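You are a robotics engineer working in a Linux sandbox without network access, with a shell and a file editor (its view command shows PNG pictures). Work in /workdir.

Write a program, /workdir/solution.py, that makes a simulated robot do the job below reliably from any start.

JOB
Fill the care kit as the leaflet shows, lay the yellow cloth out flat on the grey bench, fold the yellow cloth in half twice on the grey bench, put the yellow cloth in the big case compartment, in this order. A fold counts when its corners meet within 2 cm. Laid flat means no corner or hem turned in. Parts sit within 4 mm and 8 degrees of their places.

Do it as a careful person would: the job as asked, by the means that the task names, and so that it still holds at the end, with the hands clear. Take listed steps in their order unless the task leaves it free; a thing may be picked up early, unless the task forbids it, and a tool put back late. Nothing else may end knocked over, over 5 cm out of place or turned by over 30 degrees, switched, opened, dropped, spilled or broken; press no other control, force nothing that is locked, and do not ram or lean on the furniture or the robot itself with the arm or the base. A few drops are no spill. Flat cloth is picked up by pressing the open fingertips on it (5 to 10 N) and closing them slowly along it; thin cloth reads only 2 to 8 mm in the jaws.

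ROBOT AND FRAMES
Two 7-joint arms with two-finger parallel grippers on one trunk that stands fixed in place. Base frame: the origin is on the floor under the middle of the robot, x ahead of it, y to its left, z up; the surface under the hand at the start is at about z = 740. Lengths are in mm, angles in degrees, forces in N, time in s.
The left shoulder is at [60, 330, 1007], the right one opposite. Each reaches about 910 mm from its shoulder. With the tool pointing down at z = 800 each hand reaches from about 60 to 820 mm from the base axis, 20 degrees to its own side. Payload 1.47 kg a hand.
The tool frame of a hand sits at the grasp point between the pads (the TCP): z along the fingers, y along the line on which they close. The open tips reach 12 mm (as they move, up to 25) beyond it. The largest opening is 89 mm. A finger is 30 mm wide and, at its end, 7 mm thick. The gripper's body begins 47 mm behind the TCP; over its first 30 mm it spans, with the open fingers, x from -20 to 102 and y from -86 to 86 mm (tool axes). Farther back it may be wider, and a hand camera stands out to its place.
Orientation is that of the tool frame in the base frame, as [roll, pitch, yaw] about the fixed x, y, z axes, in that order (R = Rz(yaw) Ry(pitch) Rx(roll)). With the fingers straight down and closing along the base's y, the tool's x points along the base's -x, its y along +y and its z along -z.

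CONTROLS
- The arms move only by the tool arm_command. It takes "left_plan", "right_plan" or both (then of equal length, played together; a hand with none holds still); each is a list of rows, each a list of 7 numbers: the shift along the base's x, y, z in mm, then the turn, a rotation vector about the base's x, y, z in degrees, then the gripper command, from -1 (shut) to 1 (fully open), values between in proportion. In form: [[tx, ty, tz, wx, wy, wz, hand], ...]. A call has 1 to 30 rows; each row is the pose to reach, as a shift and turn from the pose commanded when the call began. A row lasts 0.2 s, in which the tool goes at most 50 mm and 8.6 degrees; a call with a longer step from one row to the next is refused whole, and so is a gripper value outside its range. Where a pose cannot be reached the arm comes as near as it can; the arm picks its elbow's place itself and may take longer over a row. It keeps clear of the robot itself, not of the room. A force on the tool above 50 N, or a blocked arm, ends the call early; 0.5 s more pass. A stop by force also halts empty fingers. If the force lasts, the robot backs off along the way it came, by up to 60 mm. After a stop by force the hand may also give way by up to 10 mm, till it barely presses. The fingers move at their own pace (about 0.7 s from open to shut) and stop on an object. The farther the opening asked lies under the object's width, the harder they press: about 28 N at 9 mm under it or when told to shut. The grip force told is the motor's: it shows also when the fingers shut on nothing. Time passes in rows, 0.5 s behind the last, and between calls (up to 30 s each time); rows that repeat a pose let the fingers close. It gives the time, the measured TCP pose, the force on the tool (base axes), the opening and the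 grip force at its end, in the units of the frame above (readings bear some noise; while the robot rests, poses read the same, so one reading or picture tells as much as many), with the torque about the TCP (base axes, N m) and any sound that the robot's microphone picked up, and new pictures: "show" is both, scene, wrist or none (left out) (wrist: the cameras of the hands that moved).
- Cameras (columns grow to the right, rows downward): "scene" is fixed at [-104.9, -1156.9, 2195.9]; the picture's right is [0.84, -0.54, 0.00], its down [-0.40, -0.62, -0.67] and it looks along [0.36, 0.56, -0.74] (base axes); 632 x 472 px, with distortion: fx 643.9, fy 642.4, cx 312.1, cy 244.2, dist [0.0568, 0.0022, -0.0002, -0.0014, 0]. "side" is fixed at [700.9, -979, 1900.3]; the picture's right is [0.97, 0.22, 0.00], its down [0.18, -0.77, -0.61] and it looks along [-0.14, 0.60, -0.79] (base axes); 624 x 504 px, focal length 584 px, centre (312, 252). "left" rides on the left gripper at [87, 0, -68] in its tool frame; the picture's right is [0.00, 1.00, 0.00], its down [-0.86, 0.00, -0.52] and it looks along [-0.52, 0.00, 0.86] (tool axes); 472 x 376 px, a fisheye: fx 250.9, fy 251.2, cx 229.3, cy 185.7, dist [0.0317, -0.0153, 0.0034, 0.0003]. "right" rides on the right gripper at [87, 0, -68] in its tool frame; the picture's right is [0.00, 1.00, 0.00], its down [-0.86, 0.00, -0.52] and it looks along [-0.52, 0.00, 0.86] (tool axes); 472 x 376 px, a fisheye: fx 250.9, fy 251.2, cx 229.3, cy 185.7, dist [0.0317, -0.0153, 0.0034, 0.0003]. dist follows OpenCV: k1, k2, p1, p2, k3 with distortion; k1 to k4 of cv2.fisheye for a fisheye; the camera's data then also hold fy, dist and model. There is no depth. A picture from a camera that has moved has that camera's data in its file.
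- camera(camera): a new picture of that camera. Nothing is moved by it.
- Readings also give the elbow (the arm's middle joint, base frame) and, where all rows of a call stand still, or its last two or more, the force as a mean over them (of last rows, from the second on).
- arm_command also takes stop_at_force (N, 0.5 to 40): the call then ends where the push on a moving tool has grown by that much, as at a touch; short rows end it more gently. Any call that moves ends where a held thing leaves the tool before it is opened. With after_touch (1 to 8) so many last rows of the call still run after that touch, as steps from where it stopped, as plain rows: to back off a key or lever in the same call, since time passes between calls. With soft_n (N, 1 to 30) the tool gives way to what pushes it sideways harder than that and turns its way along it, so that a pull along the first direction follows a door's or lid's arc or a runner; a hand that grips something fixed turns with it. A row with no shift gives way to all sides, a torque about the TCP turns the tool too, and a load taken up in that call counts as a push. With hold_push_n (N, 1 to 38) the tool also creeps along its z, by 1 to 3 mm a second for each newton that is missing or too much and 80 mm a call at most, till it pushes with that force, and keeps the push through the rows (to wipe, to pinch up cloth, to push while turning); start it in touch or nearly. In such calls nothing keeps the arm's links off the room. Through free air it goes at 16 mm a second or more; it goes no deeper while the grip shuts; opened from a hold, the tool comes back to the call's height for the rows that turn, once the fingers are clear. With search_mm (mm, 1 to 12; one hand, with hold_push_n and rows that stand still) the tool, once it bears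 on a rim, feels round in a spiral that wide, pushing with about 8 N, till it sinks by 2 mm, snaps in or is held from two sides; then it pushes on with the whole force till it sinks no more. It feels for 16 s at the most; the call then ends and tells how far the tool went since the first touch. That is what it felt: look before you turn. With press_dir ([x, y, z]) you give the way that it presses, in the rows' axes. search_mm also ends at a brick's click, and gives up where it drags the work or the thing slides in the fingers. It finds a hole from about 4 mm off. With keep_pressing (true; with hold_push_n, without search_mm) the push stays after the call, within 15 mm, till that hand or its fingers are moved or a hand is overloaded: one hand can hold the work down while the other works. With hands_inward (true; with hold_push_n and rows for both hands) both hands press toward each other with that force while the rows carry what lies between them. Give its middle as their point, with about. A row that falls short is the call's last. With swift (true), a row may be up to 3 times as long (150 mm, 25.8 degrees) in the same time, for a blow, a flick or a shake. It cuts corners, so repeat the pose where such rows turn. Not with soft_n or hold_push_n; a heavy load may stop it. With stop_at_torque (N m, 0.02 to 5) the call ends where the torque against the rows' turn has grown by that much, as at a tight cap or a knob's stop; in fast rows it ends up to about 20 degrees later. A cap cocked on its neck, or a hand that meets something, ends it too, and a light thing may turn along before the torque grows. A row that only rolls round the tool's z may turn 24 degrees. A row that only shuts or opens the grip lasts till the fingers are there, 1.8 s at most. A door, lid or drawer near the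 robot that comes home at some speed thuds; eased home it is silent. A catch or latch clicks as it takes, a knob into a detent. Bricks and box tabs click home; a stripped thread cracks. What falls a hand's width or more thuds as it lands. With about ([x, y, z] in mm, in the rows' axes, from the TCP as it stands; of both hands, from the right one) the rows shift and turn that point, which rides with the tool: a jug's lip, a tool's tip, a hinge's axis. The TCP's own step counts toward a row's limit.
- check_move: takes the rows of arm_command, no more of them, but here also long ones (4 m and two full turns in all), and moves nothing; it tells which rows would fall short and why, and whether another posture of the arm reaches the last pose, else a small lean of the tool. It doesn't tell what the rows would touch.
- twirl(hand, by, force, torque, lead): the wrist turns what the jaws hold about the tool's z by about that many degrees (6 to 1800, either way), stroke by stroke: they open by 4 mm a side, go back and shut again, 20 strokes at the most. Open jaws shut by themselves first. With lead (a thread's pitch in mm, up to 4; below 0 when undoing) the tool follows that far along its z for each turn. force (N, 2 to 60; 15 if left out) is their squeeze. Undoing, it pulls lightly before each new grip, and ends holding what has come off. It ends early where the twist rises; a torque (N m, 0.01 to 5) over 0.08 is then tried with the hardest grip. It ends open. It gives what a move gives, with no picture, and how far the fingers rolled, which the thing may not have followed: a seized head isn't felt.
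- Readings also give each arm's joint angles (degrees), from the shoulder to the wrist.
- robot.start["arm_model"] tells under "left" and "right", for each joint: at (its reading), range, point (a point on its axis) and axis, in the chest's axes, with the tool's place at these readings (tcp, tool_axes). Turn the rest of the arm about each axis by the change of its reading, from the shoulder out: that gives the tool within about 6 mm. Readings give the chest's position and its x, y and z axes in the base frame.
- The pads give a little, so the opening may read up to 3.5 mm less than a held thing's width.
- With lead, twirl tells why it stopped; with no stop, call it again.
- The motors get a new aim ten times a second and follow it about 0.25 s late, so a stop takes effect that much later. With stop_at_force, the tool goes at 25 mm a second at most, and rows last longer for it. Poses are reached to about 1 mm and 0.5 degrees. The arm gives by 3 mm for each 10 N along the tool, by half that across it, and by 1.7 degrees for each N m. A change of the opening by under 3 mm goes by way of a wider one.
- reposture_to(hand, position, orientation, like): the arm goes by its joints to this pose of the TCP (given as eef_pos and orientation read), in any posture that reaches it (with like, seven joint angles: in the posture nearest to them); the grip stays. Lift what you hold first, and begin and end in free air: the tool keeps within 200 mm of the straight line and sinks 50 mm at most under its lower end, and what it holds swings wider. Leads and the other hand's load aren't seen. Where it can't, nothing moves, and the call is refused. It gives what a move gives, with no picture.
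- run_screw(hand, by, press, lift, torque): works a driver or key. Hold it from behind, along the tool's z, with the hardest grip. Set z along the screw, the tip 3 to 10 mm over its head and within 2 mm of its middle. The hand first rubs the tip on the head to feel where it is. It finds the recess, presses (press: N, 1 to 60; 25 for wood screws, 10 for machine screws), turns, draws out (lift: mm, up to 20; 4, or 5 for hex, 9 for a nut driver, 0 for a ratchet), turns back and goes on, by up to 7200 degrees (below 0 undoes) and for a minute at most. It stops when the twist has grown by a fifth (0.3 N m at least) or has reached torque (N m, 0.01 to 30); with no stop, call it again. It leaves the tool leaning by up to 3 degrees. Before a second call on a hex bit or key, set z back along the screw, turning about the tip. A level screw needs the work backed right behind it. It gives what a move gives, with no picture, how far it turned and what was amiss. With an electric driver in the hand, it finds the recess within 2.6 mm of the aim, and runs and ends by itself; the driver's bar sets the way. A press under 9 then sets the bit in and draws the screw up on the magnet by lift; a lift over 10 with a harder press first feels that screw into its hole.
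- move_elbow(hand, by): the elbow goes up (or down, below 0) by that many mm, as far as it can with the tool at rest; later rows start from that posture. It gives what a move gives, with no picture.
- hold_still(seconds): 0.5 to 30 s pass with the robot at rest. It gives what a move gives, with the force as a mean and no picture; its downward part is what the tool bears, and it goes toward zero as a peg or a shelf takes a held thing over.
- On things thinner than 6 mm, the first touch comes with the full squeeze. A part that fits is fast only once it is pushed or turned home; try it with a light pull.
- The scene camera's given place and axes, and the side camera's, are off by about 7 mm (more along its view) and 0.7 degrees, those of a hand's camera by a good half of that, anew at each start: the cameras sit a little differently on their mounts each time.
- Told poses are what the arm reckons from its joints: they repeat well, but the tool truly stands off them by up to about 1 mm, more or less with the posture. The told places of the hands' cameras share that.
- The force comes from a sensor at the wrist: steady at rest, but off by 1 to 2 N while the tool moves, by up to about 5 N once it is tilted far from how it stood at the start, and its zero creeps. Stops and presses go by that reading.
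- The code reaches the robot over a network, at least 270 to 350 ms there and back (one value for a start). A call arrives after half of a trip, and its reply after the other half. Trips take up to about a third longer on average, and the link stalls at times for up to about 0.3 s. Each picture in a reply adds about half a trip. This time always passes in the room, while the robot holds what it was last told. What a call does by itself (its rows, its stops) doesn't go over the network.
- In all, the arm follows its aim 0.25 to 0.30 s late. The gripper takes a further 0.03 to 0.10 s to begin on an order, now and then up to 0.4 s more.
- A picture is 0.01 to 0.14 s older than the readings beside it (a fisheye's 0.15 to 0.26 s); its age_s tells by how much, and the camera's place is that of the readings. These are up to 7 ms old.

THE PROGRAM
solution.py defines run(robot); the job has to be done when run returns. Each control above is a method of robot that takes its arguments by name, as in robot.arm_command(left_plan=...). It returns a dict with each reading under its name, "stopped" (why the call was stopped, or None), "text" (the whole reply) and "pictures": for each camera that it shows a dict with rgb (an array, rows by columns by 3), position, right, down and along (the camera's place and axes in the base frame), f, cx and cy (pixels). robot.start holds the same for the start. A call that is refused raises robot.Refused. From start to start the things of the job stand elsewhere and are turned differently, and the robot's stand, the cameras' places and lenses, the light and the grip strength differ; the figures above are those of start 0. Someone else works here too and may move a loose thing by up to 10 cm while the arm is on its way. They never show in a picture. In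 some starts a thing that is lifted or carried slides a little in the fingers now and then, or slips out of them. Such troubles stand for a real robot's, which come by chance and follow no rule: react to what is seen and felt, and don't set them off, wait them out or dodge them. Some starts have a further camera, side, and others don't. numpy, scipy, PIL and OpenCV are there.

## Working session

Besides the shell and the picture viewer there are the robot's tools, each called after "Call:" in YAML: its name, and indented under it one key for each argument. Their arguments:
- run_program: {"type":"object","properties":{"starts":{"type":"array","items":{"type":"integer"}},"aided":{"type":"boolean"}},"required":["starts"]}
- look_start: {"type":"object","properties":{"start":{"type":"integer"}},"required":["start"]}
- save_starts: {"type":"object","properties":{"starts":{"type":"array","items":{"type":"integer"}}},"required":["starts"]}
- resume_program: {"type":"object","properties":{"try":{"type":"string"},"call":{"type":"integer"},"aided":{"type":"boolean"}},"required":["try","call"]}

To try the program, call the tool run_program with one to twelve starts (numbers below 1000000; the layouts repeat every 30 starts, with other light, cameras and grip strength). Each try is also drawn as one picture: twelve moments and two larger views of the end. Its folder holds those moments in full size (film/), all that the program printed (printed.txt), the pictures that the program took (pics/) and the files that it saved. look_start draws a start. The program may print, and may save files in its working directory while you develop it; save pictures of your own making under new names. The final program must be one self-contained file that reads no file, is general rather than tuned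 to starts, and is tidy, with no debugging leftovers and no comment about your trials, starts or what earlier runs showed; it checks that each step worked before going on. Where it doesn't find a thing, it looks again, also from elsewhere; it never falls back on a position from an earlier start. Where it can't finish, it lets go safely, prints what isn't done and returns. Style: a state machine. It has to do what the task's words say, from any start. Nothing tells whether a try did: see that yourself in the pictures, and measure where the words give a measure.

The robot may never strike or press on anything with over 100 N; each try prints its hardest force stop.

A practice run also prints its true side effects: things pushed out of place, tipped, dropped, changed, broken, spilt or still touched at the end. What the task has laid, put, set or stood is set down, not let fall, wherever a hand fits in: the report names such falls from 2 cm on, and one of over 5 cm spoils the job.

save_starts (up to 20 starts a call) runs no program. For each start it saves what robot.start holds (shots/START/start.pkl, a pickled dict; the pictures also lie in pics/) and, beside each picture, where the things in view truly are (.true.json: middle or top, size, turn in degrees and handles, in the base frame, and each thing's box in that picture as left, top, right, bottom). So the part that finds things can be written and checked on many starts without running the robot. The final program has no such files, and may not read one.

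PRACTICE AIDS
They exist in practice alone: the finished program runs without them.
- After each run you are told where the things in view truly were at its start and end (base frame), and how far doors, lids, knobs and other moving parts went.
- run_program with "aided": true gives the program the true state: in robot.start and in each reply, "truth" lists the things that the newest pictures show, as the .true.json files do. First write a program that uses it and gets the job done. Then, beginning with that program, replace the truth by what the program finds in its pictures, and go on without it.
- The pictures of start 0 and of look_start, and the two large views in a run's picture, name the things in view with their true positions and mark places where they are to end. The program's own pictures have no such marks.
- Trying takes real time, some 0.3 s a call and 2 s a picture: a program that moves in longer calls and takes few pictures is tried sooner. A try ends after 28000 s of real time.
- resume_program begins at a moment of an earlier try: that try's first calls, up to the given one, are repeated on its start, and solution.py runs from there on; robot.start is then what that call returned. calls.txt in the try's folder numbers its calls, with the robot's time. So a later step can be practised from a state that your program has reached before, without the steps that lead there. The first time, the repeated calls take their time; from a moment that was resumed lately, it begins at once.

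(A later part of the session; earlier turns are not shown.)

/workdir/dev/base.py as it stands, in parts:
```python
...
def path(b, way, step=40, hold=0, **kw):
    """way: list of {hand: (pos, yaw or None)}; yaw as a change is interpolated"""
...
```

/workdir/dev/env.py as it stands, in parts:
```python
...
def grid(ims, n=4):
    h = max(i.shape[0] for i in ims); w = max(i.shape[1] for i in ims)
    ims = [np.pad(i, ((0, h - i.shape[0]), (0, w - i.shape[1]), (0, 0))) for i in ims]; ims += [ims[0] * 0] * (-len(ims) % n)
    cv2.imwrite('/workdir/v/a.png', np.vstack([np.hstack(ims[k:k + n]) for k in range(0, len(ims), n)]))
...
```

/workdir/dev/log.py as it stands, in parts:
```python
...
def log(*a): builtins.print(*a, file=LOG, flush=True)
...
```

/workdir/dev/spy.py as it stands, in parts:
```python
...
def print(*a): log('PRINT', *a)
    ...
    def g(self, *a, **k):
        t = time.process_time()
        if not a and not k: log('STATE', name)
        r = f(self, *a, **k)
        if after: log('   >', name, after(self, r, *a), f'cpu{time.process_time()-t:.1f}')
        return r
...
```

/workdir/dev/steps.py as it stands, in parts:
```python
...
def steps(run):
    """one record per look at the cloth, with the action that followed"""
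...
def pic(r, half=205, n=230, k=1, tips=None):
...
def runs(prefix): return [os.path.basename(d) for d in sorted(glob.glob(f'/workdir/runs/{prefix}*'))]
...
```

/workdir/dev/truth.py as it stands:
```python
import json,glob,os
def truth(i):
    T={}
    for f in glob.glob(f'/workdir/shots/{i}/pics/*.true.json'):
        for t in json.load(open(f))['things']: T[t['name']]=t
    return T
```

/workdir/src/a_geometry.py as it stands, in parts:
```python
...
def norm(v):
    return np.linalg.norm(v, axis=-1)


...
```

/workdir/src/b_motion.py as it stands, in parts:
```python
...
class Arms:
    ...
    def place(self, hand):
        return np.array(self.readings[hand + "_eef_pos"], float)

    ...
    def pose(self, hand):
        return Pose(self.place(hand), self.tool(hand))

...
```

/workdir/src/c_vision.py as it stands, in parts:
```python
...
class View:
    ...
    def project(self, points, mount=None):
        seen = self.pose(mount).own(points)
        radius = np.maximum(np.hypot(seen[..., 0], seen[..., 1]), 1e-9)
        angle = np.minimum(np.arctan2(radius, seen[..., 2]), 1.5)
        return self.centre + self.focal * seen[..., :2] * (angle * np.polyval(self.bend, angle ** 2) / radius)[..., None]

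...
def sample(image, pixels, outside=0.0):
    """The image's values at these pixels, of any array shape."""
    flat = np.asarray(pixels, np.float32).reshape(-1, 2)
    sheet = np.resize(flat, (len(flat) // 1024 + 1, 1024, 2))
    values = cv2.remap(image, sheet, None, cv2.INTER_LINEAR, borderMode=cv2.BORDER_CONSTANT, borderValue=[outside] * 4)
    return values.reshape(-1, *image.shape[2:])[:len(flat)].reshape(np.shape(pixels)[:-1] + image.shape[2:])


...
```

View /workdir/v/a.png

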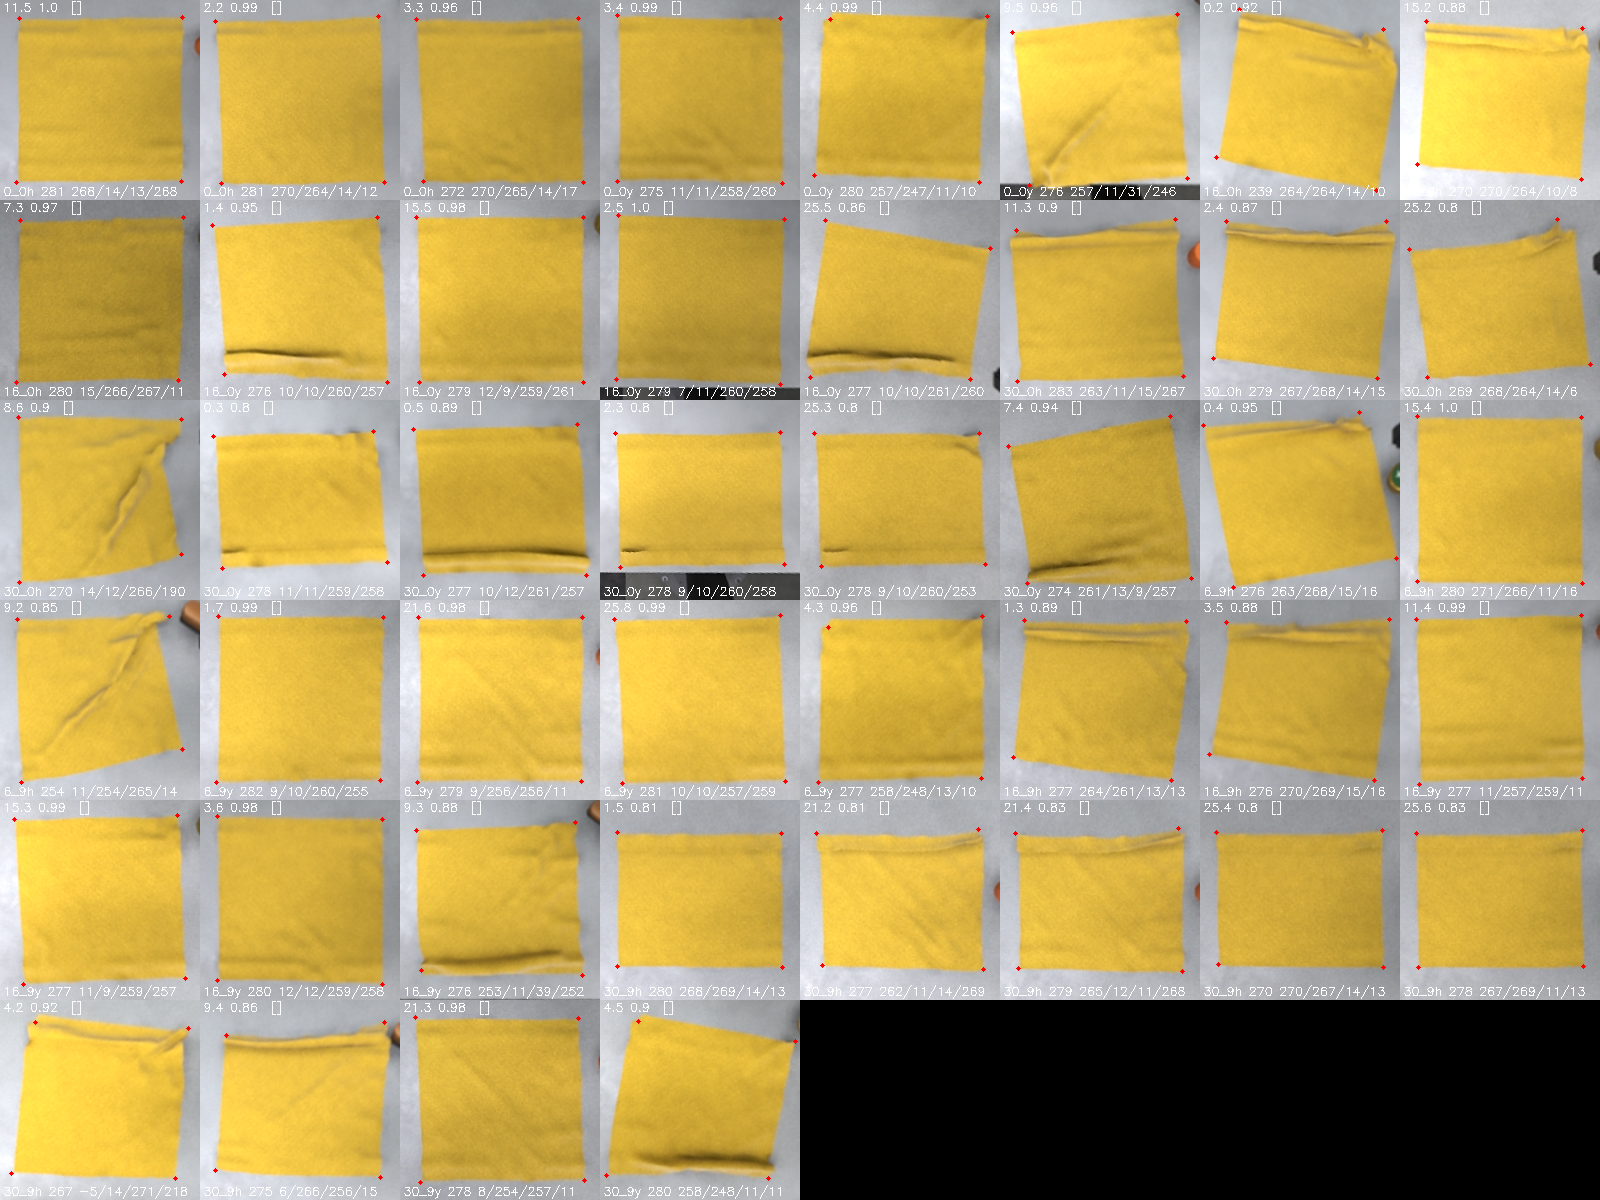

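```bash
cd /workdir && python3 - <<'E'
import re,glob,sys
sys.path.insert(0,'dev')
from truth import truth
for d in sorted(glob.glob('runs/047_*')):
    i=int(d.split('start')[1]); L=open(d+'/log.txt').read().split('\n'); T=truth(i)['grey bench']['top']
    m=[re.search(r'front ([\d.]+) brink ([\d.]+)',l) for l in L]; m=[x for x in m if x][0]
    print(i,'front err',round(float(m.group(1))-(T[0]-395),1),'brink err',round(float(m.group(2))-(T[1]+645),1))
    n=0
    for k,l in enumerate(L):
        if l.startswith(('STATE fold_again','STATE carry')):
            rows=[x for x in L[k:k+9] if ' L [' in x][:3]
            if len(rows)==3 and n<2:
                n+=1; p=eval(re.search(r'L (\[.*?\])',rows[2]).group(1)); print('    ',l[6:12],[p[0],round(p[1]-T[1]-645,1),p[2]],re.search(r'F\[.*',rows[1]).group(0),re.search(r'F\[.*',rows[2]).group(0)[:60])
E
grep -B7 -A12 "arm was blocked" runs/047_start3/log.txt | cut -c1-260 | head -40; grep -n "blocked" -r runs/047_start3/calls.txt | cut -c1-400
```

```text
0 front err 0.0 brink err -0.7
     fold_a [342.3, -6.6, 752.4] F[0.2, 0.4, 0.3]  F[0.4, 1.5, -1.1] stopped in row 8 (left hand): the force on
     fold_a [340.9, -6.1, 752.5] F[0.2, 0.3, 0.4]  F[0.0, 1.9, -1.2] stopped in row 8 (left hand): the force on
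1 front err -1.0 brink err -0.1
     fold_a [375.4, -6.1, 781.4] F[-0.2, -0.1, 0.3]  F[-0.1, 0.5, -0.3] 
     carry_ [405.2, -5.7, 781.8] F[0.1, 0.2, 0.0]  F[-0.2, 0.2, 0.0] 
11 front err 0.0 brink err 0.1
     fold_a [364.3, -5.3, 782.6] F[0.6, -0.7, -0.6]  F[0.7, -0.7, -0.6] 
     carry_ [409.7, -6.8, 752.8] F[0.6, -0.3, -0.5]  F[0.7, -0.2, -1.5] stopped in row 8 (left hand): the force o
15 front err -2.0 brink err -0.6
     fold_a [375.0, -6.4, 753.7] F[0.9, -0.7, -1.3]  F[0.1, 0.3, -1.4] stopped in row 8 (left hand): the force on
     fold_a [387.7, -6.2, 781.9] F[0.7, -0.7, -1.0]  F[0.6, -0.5, -1.3] 
2 front err -2.0 brink err -0.6
     fold_a [437.8, -6.8, 752.6] F[-1.0, -0.7, -0.5]  F[-1.2, 0.2, -1.6] stopped in row 8 (left hand): the force o
     fold_a [414.5, -6.7, 752.5] F[-0.9, -0.6, -0.6]  F[-1.0, 0.9, -2.1] stopped in row 8 (left hand): the force o
21 front err -2.0 brink err -1.0
     fold_a [325.7, -6.7, 782.0] F[-0.5, -0.4, 0.3]  F[0.2, 1.1, -0.5] 
     carry_ [369.2, -6.0, 781.3] F[-0.1, -0.2, 0.5]  F[-0.9, 1.0, -0.1] 
25 front err -1.0 brink err 0.1
     fold_a [339.0, -5.7, 781.3] F[-1.5, 1.6, -0.1]  F[-1.0, 1.1, -0.4] 
3 front err -1.0 brink err 0.5
     fold_a [338.4, -5.6, 781.8] F[0.1, 0.1, 0.4]  F[0.1, 0.6, -0.1] 
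     carry_ [370.8, -5.9, 781.7] F[0.5, 1.0, 0.0]  F[0.3, 0.8, 0.0] 
4 front err -1.0 brink err 0.1
     fold_a [352.2, -5.8, 781.9] F[-0.2, 0.3, -0.3]  F[-0.3, 0.2, -0.4] 
     carry_ [372.5, -6.4, 781.6] F[-0.2, 0.0, -0.4]  F[-0.1, -0.1, -0.6] 
7 front err 0.0 brink err -0.9
     fold_a [326.0, -7.0, 752.9] F[-0.1, 0.1, 0.2]  F[-0.8, 1.7, -2.2] stopped in row 9 (left hand): the force o
     fold_a [326.2, -5.8, 782.2] F[-0.2, 0.1, 0.2]  F[0.2, 1.5, -0.4] 
8 front err -2.0 brink err 0.1
     fold_a [387.3, -5.6, 757.0] F[-1.3, 0.0, 0.2]  F[-1.4, 0.3, 0.3] stopped in row 9 (left hand): the force on
     fold_a [375.0, -5.1, 781.7] F[-1.9, 0.5, 0.2]  F[-1.6, 0.2, -0.1] 
9 front err 1.0 brink err -0.6
     fold_a [339.0, -6.3, 753.0] F[0.2, 0.1, 0.2]  F[0.0, 0.5, 0.4] stopped in row 8 (left hand): the force on 
     fold_a [327.3, -7.3, 752.5] F[0.3, 0.3, 0.3]  F[0.3, 0.6, -1.1] stopped in row 8 (left hand): the force on
  #58 [141.0 r33] arm_com   L [325.5, 303.8, 796.7] y-90 j7 81 w2.4 F[0.2, 0.3, -0.2] R [325.6, 35.7, 797.1] y90 j7 143 w2.0 F[0.3, 0.3, 0.1] 
  #59 [None r4] camera left shot21 
   PEEK 1 21 [[312, 329, 744], [503, 314, 744], [575, 86, 741], [317, 18, 759]]
  #60 [143.4 r14] arm_com   L [338.1, 304.3, 768.8] y-90 j7 79 w2.4 F[0.0, 0.2, 0.0] R [338.2, 36.0, 768.8] y90 j7 155 w2.0 F[0.4, 0.2, 0.3] 
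  #61 [None r4] camera left shot22 
   PEEK 2 22 [[312, 330, 742], [503, 314, 744], [575, 84, 741], [327, 18, 741]]
  #62 [147.4 r20] arm_com   L [308.2, 294.3, 772.2] y-91 j7 74 w50.3 F[0.0, 0.4, -0.3] R [288.8, 36.7, 762.1] y90 j7 163 w50.8 F[0.5, 0.9, 3.0] 
  #63 [148.6 r5] arm_com   L [317.6, 309.0, 780.1] y-83 j7 68 w50.3 F[0.2, 0.2, 0.6] R [287.5, 37.2, 764.7] y90 j7 163 w50.3 F[-0.9, -0.3, 4.3] stopped in row 2 (left hand): the arm was blocked; the commanded pose is no
  #64 [None r2] camera left shot23 
   PEEK 3 23 [[253, 328, 743], [471, 319, 746], [550, 74, 741], [270, 16, 740]]
STATE judge_cloth
  #65 [152.0 r9] arm_com   R [400.1, -211.4, 998.0] y90 j7 129 w49.6 F[0.4, 0.2, -0.4] 
  #66 [155.7 r7] arm_com   L [342.0, 145.0, 1085.3] y-90 j7 106 w88.4 F[-0.2, 0.4, -0.4] 
  #67 [None r2] camera left shot24 
  #68 [158.4 r3] arm_com   L [496.3, 144.0, 1086.7] y-90 j7 124 w88.4 F[0.3, 0.4, -0.4] 
  #69 [None r2] camera left shot25 
   > see_cloth f0 cover 0.70 whole True len [305, 290, 298, 201] rag 37.0 clip 41.0 quad [[259, 321], [270, 16], [554, 76], [456, 357]] tips (255,323,742):0.94 (548,75,742):0.90 (269,19,742):0.82 (467,317,742):0.38 (309,335,755):0.15
        TRUE 0.72 z771 [[253, 328, 743], [471, 319, 746], [550, 74, 741], [266, 17, 741]] GAPS  cpu0.1
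STATE choose_step
STATE choose_corners
--
   PEEK 0 44 [[652, 16, 1038], [646, 330, 1038], [663, 335, 791], [659, 22, 792]]
  #143 [328.6 r27] arm_com   L [326.4, 309.2, 796.9] y-90 j7 93 w2.0 F[0.4, 0.3, -0.2] R [325.7, 30.2, 797.3] y90 j7 148 w2.0 F[0.6, 0.3, 0.1] 
  #144 [None r3] camera left shot45 
   PEEK 1 45 [[320, 16, 757], [319, 329, 757], [588, 333, 741], [586, 21, 742]]
  #145 [331.0 r12] arm_com   L [337.6, 310.0, 768.9] y-90 j7 94 w2.0 F[0.2, 0.5, -0.2] R [338.3, 29.9, 768.1] y90 j7 163 w2.0 F[0.1, 0.2, 0.5] 
  #146 [None r3] camera left shot46 
   PEEK 2 46 [[327, 17, 741], [326, 330, 741], [589, 334, 741], [586, 21, 741]]
  #147 [335.6 r20] arm_com   L [311.2, 299.6, 774.8] y-90 j7 70 w50.3 F[0.5, 0.2, -0.2] R [288.8, 30.5, 763.3] y90 j7 171 w50.3 F[0.8, 0.0, 2.7] stopped in row 13 (left hand): the arm was blocked; the commanded pose is n
  #148 [336.6 r5] arm_com   L [311.7, 299.3, 775.2] y-91 j7 70 w50.3 F[0.5, 0.5, -0.1] R [288.7, 31.0, 764.7] y90 j7 170 w50.3 F[-0.3, -0.4, 4.7] stopped in row 2 (left hand): the arm was blocked (arm near the robot's bod
  #149 [None r3] camera left shot47 
   PEEK 3 47 [[261, 18, 740], [270, 331, 743], [583, 331, 741], [575, 17, 742]]
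STATE judge_cloth
  #150 [340.0 r10] arm_com   R [400.0, -211.2, 999.0] y90 j7 120 w49.6 F[0.5, 0.4, 0.1] 
  #151 [341.1 r3] arm_com   L [311.7, 299.5, 775.3] y-91 j7 70 w88.7 F[0.4, 0.6, 0.7] stopped in row 2 (left hand): the arm was blocked (arm near the robot's bod
PRINT judge_cloth: stopped in row 2 (left hand): the arm was blocked (arm near the robot's body); the commanded pose is now the measured one
STATE recover
  #152 [342.6 r2] arm_com   L [310.9, 299.5, 878.5] y-91 j7 77 w88.7 F[0.3, 0.6, -0.3] R [399.9, -210.3, 998.7] y90 j7 120 w49.6 F[0.3, 0.4, -0.2] 
STATE find_cloth
  #153 [345.5 r4] arm_com   L [430.8, 273.6, 1088.1] y-90 j7 93 w88.7 F[0.2, 0.4, -0.3] 
```

```bash
cd /workdir && export OMP_NUM_THREADS=1 && python3 - <<'E'
exec(open('/workdir/dev/steps.py').read().split("if __name__")[0])
ims=[]
for run in runs('047'):
    R=steps(run); L=open(f'/workdir/runs/{run}/log.txt').read().split('> see_cloth')
    L=[l for l in L[1:] if not l.startswith(' NONE')]
    for k,(a,b,l) in enumerate(zip(R,R[1:],L)):
        m=re.search(r'VAR aside (\d+)',l)
        if m and b['truth']['lies_open']<0.35:
            c0=np.array(a['truth']['own_corners']); c=np.array(b['truth']['own_corners']); mv=np.argsort(-c0[:,1])
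            print(run,'aside',m.group(1),'moved',(c[mv[:2]]-c[mv[2:]].mean(0)).round().tolist(),'fixed moved by',(c[mv[2:]]-c0[mv[2:]]).mean(0),re.search(r'len.*?quad',b['line']).group(0),re.search(r'scoop.*cpu',l).group(0)[:60])
            for r in R[k+1:k+3]: ims.append(pic(dict(r,spots={}),half=120,n=260,tips=[]))
    for l in open(f'/workdir/runs/{run}/log.txt'):
        if '> check_case' in l: print('   ',l[:120])
grid(ims,6)
E
grep -h "see_cloth f[12]" -A1 runs/047*/log.txt | grep -v "^--" | sed 's/ quad.*//; s/.*TRUE \([0-9.]*\).*GAPS/\1/; s/cpu.*//; s/ *> see_cloth//; s/whole True//' | paste - - | sort -u | cut -c1-130
```

```text
047_start1 aside 12 moved [[2.0, 2.0, 2.0], [0.0, 10.0, 2.0]] fixed moved by [0.  3.5 0.5] len [152, 150, 159, 152] rag 4.5 clip 4.6 quad scoop (array([376.5, 548.2, 743.4,  55. ]), 2.0) cpu
047_start11 aside 24 moved [[-7.0, 4.0, 0.0], [-10.0, 20.0, 0.0]] fixed moved by [-2. -3.  0.] len [154, 161, 152, 155] rag 6.5 clip 7.3 quad scoop (array([365.8, 598.6, 742. ,  55. ]), 2.0) cpu
047_start15 aside 0 moved [[2.0, 6.0, 2.0], [6.0, 4.0, 2.0]] fixed moved by [-8.  12.  -0.5] len [150, 153, 158, 153] rag 3.4 clip 2.4 quad scoop (array([387.1, 498. , 742.7,  55. ]), 2.0) cpu
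       > check_case f2 cover 0.25 whole True len [160, 160, 155, 155] rag 4.6 clip 4.7 quad [[362, -348], [522, -353], [525,
047_start21 aside 24 moved [[-8.0, 6.0, -0.0], [-6.0, 9.0, 2.0]] fixed moved by [-0.5 -3.   0. ] len [159, 149, 155, 155] rag 8.4 clip 11.0 quad scoop (array([326.7, 547.8, 742.5,  55. ]), 1.9) cpu
047_start3 aside 12 moved [[-1.0, 2.0, 4.0], [-4.0, 12.0, 2.0]] fixed moved by [-1.5  2.   0.5] len [156, 152, 158, 155] rag 4.8 clip 3.8 quad scoop (array([338.9, 599.7, 740.3,  55. ]), 3.2) cpu
047_start4 aside 0 moved [[-1.0, 0.0, 1.0], [7.0, 18.0, 2.0]] fixed moved by [ 0.   1.5 -2.5] len [159, 151, 157, 152] rag 7.8 clip 7.1 quad scoop (array([353.9, 497.1, 744.2,  55. ]), 2.4) cpu
047_start7 aside 24 moved [[-9.0, 15.0, 2.0], [-9.0, 13.0, 1.0]] fixed moved by [ 0.   4.  -0.5] len [159, 153, 157, 154] rag 10.2 clip 10.5 quad scoop (array([326.2, 597.1, 743.6,  55. ]), 2.3) cpu
 f1 cover 0.46  len [304, 153, 288, 154] rag 5.7 clip 4.3	0.49 03:5 12:15 
 f1 cover 0.47  len [147, 305, 154, 311] rag 6.0 clip 5.7	0.49 01:3 23:3 
 f1 cover 0.47  len [147, 305, 154, 311] rag 6.1 clip 6.0	0.49 01:3 23:3 
 f1 cover 0.47  len [148, 306, 155, 311] rag 6.6 clip 6.3	0.49 01:3 23:3 
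 f1 cover 0.47  len [149, 305, 155, 313] rag 6.9 clip 6.9	0.5 01:2 23:3 
 f1 cover 0.47  len [150, 299, 155, 309] rag 9.3 clip 11.6	0.52 01:4 23:6 
 f1 cover 0.47  len [151, 299, 154, 308] rag 6.7 clip 5.4	0.5 01:4 23:4 
 f1 cover 0.47  len [153, 292, 154, 302] rag 6.5 clip 2.7	0.49 03:5 12:8 
 f1 cover 0.47  len [153, 293, 154, 300] rag 5.5 clip 3.0	0.49 03:5 12:7 
 f1 cover 0.47  len [153, 293, 154, 301] rag 5.8 clip 2.8	0.49 03:5 12:7 
 f1 cover 0.47  len [153, 297, 153, 299] rag 4.4 clip 2.1	0.49 03:3 12:3 
 f1 cover 0.47  len [153, 301, 154, 303] rag 5.0 clip 3.0	0.5 03:3 12:2 
 f1 cover 0.47  len [154, 294, 154, 298] rag 4.5 clip 3.3	0.49 03:3 12:3 
 f1 cover 0.47  len [299, 154, 289, 154] rag 7.2 clip 2.6	0.49 03:5 12:7 
 f1 cover 0.47  len [299, 154, 290, 154] rag 6.8 clip 2.8	0.49 03:5 12:7 
 f1 cover 0.47  len [299, 154, 290, 154] rag 6.9 clip 3.0	0.49 03:5 12:7 
 f1 cover 0.47  len [301, 153, 293, 154] rag 5.0 clip 3.3	0.49 03:5 12:7 
 f1 cover 0.47  len [301, 154, 289, 154] rag 8.2 clip 3.0	0.49 03:5 12:8 
 f1 cover 0.47  len [302, 154, 293, 154] rag 4.2 clip 2.9	0.49 03:3 12:5 
 f1 cover 0.47  len [303, 151, 305, 154] rag 4.6 clip 2.2	0.5 03:6 12:12 
 f1 cover 0.47  len [303, 153, 296, 154] rag 5.1 clip 2.8	0.49 03:5 12:8 
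 f1 cover 0.47  len [304, 152, 296, 155] rag 4.9 clip 2.9	0.49 03:3 12:5 
 f1 cover 0.47  len [305, 153, 299, 154] rag 5.3 clip 2.4	0.49 03:3 12:5 
 f1 cover 0.48  len [151, 306, 155, 308] rag 3.8 clip 3.8	0.51 03:4 12:4 
 f1 cover 0.48  len [152, 310, 152, 304] rag 3.5 clip 3.7	0.51 03:1 12:10 
 f1 cover 0.48  len [152, 311, 152, 305] rag 3.5 clip 3.5	0.51 03:1 12:10 
 f1 cover 0.48  len [153, 310, 153, 303] rag 3.6 clip 3.3	0.51 03:1 12:10 
 f1 cover 0.48  len [153, 310, 154, 313] rag 3.8 clip 3.3	0.5 01:6 23:3 
 f1 cover 0.48  len [154, 309, 154, 309] rag 6.1 clip 4.0	0.51 03:5 12:22 
 f1 cover 0.48  len [310, 154, 309, 153] rag 4.6 clip 5.0	0.52 01:4 23:12 
 f1 cover 0.48  len [312, 155, 307, 151] rag 4.3 clip 4.1	0.49 03:1 12:4 
 f1 cover 0.48  len [314, 152, 308, 154] rag 9.5 clip 10.8	0.51 01:6 23:2 
 f1 cover 0.48  len [315, 152, 304, 154] rag 5.5 clip 5.4	0.52 01:3 23:8 
 f1 cover 0.48  len [315, 153, 303, 153] rag 4.9 clip 5.2	0.52 01:3 23:8 
 f1 cover 0.48  len [315, 153, 303, 153] rag 5.2 clip 4.9	0.52 01:3 23:8 
 f1 cover 0.48  len [315, 155, 304, 152] rag 6.5 clip 6.7	0.49 03:5 12:22 
 f1 cover 0.48  len [316, 154, 301, 153] rag 5.7 clip 5.9	0.52 01:3 23:8 
 f1 cover 0.48  len [317, 154, 302, 153] rag 5.9 clip 5.9	0.52 01:3 23:8 
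 f1 cover 0.49  len [154, 310, 154, 316] rag 3.4 clip 3.0	0.5 03:6 12:4 
 f1 cover 0.49  len [313, 156, 310, 152] rag 3.2 clip 2.5	0.52 03:3 12:3 
 f1 cover 0.49  len [314, 154, 307, 155] rag 4.0 clip 5.1	0.5 03:4 12:5 
 f1 cover 0.49  len [314, 154, 312, 153] rag 3.1 clip 2.2	0.49 03:3 12:4 
 f1 cover 0.49  len [316, 154, 312, 154] rag 3.3 clip 3.7	0.52 03:5 12:4 
 f1 cover 0.49  len [316, 155, 306, 153] rag 4.6 clip 3.4	0.5 03:8 12:6 
 f2 cover 0.23  len [155, 145, 157, 146] rag 10.9 clip 7.8	0.25 03:15 12:17 01:3 23:5 02:18 13:15 
 f2 cover 0.23  len [157, 152, 156, 146] rag 11.7 clip 8.0	0.26 03:3 12:20 01:20 23:1 02:3 13:20 
 f2 cover 0.24  len [150, 153, 158, 153] rag 3.4 clip 2.4	0.26 03:3 12:5 01:7 23:6 02:8 13:7 
 f2 cover 0.24  len [152, 150, 159, 152] rag 4.5 clip 4.6	0.26 03:3 12:8 01:4 23:11 02:9 13:4 
 f2 cover 0.24  len [154, 151, 165, 152] rag 8.9 clip 5.8	0.26 03:8 12:25 01:16 23:7 02:12 13:21 
 f2 cover 0.24  len [154, 151, 165, 153] rag 8.8 clip 5.7	0.26 03:8 12:25 01:16 23:7 02:12 13:20 
 f2 cover 0.24  len [154, 152, 165, 152] rag 7.9 clip 5.0	0.26 03:8 12:25 01:16 23:6 02:12 13:20 
 f2 cover 0.24  len [155, 154, 157, 146] rag 11.2 clip 7.6	0.26 03:12 12:12 01:4 23:3 02:14 13:11 
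 f2 cover 0.24  len [157, 156, 154, 148] rag 5.4 clip 2.7	0.26 03:6 12:5 01:8 23:9 02:10 13:9 
 f2 cover 0.24  len [157, 158, 160, 147] rag 8.1 clip 4.6	0.26 03:6 12:12 01:9 23:15 02:15 13:12 
 f2 cover 0.24  len [159, 149, 155, 155] rag 8.4 clip 11.0	0.27 03:11 12:9 01:4 23:4 02:12 13:8 
 f2 cover 0.24  len [159, 151, 157, 152] rag 7.8 clip 7.1	0.27 03:4 12:19 01:19 23:1 02:3 13:19 
 f2 cover 0.24  len [159, 153, 158, 150] rag 7.7 clip 3.8	0.26 03:5 12:11 01:3 23:15 02:11 13:8 
 f2 cover 0.25  len [154, 161, 152, 155] rag 6.5 clip 7.3	0.27 03:7 12:24 01:16 23:4 02:9 13:20 
 f2 cover 0.25  len [156, 152, 158, 155] rag 4.8 clip 3.8	0.27 03:5 12:11 01:4 23:12 02:14 13:5 
 f2 cover 0.25  len [156, 152, 165, 154] rag 8.7 clip 7.3	0.26 03:8 12:25 01:16 23:7 02:12 13:20 
 f2 cover 0.25  len [156, 152, 165, 154] rag 8.8 clip 7.2	0.26 03:8 12:25 01:16 23:7 02:12 13:21 
 f2 cover 0.25  len [159, 153, 157, 154] rag 10.2 clip 10.5	0.27 03:16 12:17 01:2 23:2 02:14 13:18 
```

View /workdir/v/a.png

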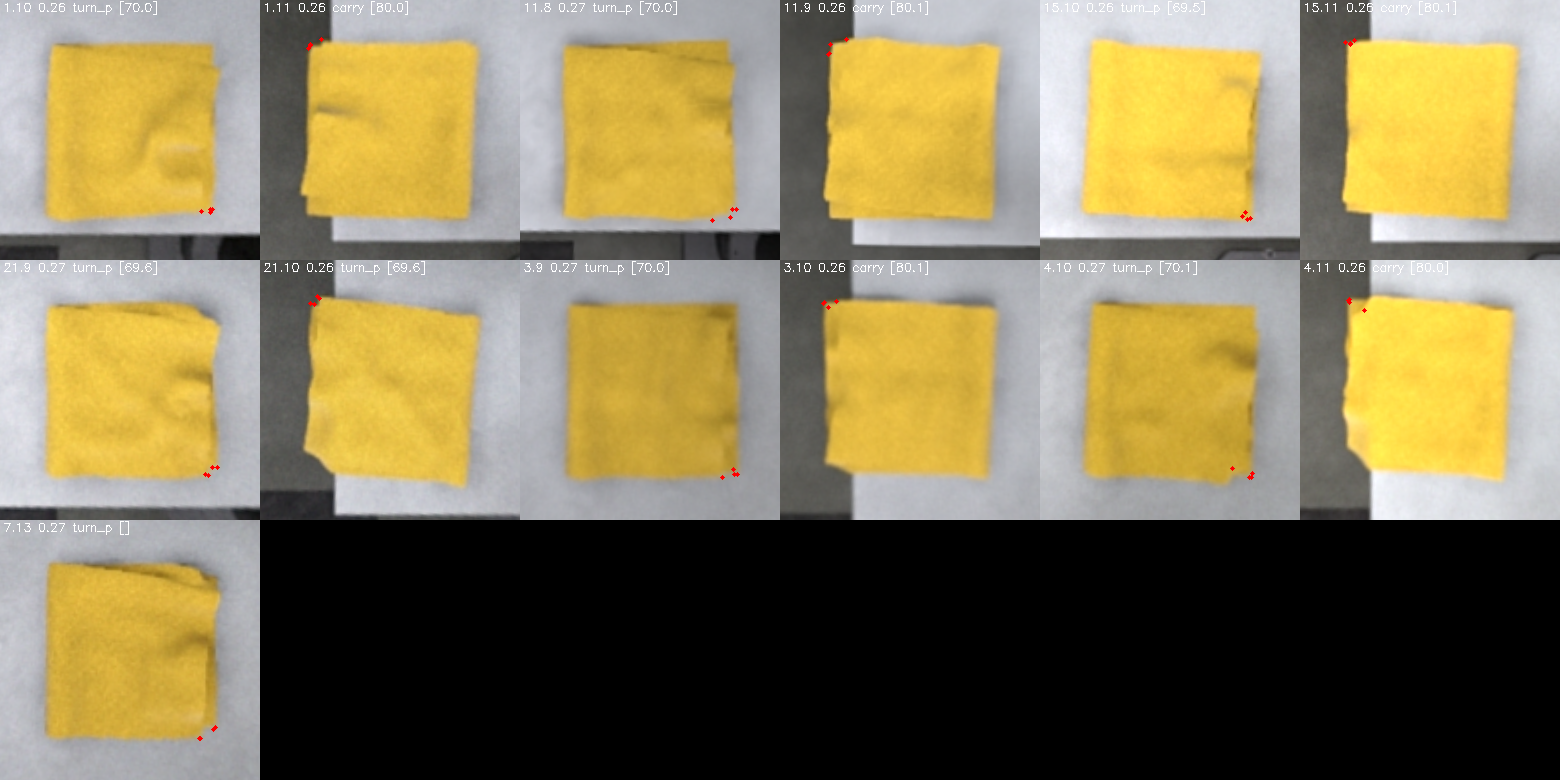

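```bash
cd /workdir && export OMP_NUM_THREADS=1 && python3 - <<'E'
exec(open('/workdir/dev/steps.py').read().split("if __name__")[0])
rows=[]; ims=[]
def zoom(r,k):
    c=np.array(r['truth']['own_corners'],float); v=r['views'][int(c[k,0]>np.mean([w.pose().place[0] for w in r['views']]))==int(r['views'][1].pose().place[0]>r['views'][0].pose().place[0])]
    m=c[k,:2]; half,n=35,200; g=np.mgrid[-half:half:n*1j,-half:half:n*1j]
    im=np.clip(sample(v.rgb,v.project(np.stack([m[0]-g[0],m[1]-g[1],0*g[0]+742],-1))),0,255).astype(np.uint8)[:,:,::-1].copy()
    cv2.circle(im,(100,100),2,(0,0,255),-1); cv2.putText(im,f"{r['run'][1:3]}.{r['run'][9:]}.{r['n']} c{k} z{c[k,2]:.0f} {r['act'][:5]}",(3,11),0,0.4,(0,0,0),1); return im
for run in runs('047')+runs('046'):
    for r in steps(run):
        t=r['truth']
        if t['lies_open']>0.94:
            c=np.array(t['own_corners'],float); L=norm(np.roll(c,-1,0)-c); m=re.search(r'cover ([\d.]+).*len (\[.*?\]) rag ([\d.]+) clip ([\d.]+) quad (\[\[.*?\]\])',r['line'])
            q=np.array(eval(m.group(5))); off=norm(c[:,None,:2]-q).min(1)
            if run[:3]=='047': print(run[9:],r['n'],t['lies_open'],'z',int(t['top_z']),'true',int(L.min()),'off',int(off.max()),'| cov',m.group(1),'len',min(eval(m.group(2))),'rag',m.group(3),'clip',m.group(4),'diag',int(abs(np.diff(norm(q[:2]-q[2:]))[0])),r['act'][:4])
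            if off.max()>9: ims.append(zoom(r,int(np.argmax(off))))
grid(ims[:32],8)
E
```

```text
0 4 0.95 z 766 true 285 off 18 | cov 0.93 len 271 rag 12.5 clip 13.8 diag 35 lay_
0 7 0.98 z 751 true 311 off 6 | cov 0.96 len 304 rag 4.1 clip 2.1 diag 14 smoo
0 8 1.0 z 749 true 312 off 6 | cov 0.98 len 304 rag 3.8 clip 3.9 diag 1 fold
1 4 0.95 z 756 true 283 off 7 | cov 0.93 len 275 rag 5.1 clip 6.9 diag 31 lay_
1 7 0.99 z 747 true 310 off 5 | cov 0.98 len 306 rag 4.6 clip 5.3 diag 12 fold
11 4 0.99 z 747 true 311 off 6 | cov 0.97 len 306 rag 4.3 clip 5.5 diag 4 lay_
11 5 1.0 z 747 true 311 off 5 | cov 0.97 len 307 rag 4.4 clip 5.2 diag 4 fold
15 3 0.99 z 751 true 310 off 4 | cov 0.97 len 304 rag 4.4 clip 3.9 diag 6 lay_
15 4 1.0 z 745 true 313 off 3 | cov 0.99 len 309 rag 3.7 clip 3.0 diag 2 lay_
15 5 0.98 z 745 true 312 off 3 | cov 0.99 len 307 rag 3.2 clip 2.9 diag 3 fold
2 2 0.99 z 748 true 308 off 5 | cov 0.97 len 304 rag 4.0 clip 3.7 diag 2 lay_
2 5 1.0 z 745 true 313 off 5 | cov 0.98 len 307 rag 3.5 clip 2.5 diag 7 fold
21 3 0.98 z 747 true 308 off 6 | cov 0.96 len 305 rag 3.3 clip 3.3 diag 16 lay_
21 6 0.98 z 747 true 311 off 6 | cov 0.96 len 305 rag 3.5 clip 1.6 diag 2 fold
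25 8 0.99 z 746 true 309 off 4 | cov 0.97 len 305 rag 3.7 clip 3.1 diag 10 fold
3 3 0.96 z 750 true 304 off 9 | cov 0.95 len 300 rag 6.4 clip 6.6 diag 13 lay_
3 4 0.99 z 746 true 311 off 6 | cov 0.97 len 307 rag 5.3 clip 4.0 diag 8 lay_
3 6 0.98 z 747 true 312 off 5 | cov 0.98 len 307 rag 3.3 clip 3.1 diag 9 fold
4 3 0.96 z 755 true 290 off 17 | cov 0.95 len 297 rag 10.6 clip 13.5 diag 9 lay_
4 4 0.99 z 755 true 295 off 17 | cov 0.98 len 307 rag 10.6 clip 13.5 diag 2 lay_
4 6 0.95 z 752 true 295 off 19 | cov 0.94 len 293 rag 10.8 clip 15.1 diag 24 smoo
4 7 0.97 z 749 true 291 off 12 | cov 0.96 len 302 rag 9.3 clip 6.3 diag 17 fold
7 3 0.97 z 750 true 308 off 6 | cov 0.96 len 302 rag 3.5 clip 4.8 diag 17 lay_
7 5 0.98 z 747 true 307 off 6 | cov 0.96 len 304 rag 4.8 clip 4.5 diag 16 smoo
7 6 0.98 z 748 true 304 off 5 | cov 0.96 len 303 rag 5.4 clip 5.8 diag 17 smoo
7 7 0.98 z 749 true 302 off 5 | cov 0.96 len 302 rag 5.4 clip 5.9 diag 17 smoo
7 8 1.0 z 747 true 307 off 5 | cov 0.97 len 303 rag 5.2 clip 5.9 diag 14 fold
8 7 0.95 z 748 true 303 off 11 | cov 0.94 len 300 rag 8.6 clip 5.6 diag 30 smoo
8 8 0.96 z 755 true 304 off 7 | cov 0.94 len 295 rag 6.3 clip 3.4 diag 12 smoo
8 9 0.98 z 746 true 309 off 6 | cov 0.96 len 304 rag 4.3 clip 3.6 diag 15 fold
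9 5 0.96 z 757 true 291 off 10 | cov 0.95 len 293 rag 7.9 clip 6.7 diag 5 smoo
9 6 0.98 z 749 true 300 off 5 | cov 0.97 len 302 rag 5.4 clip 3.5 diag 9 smoo
9 7 0.99 z 748 true 308 off 4 | cov 0.98 len 308 rag 5.3 clip 6.0 diag 0 fold
```

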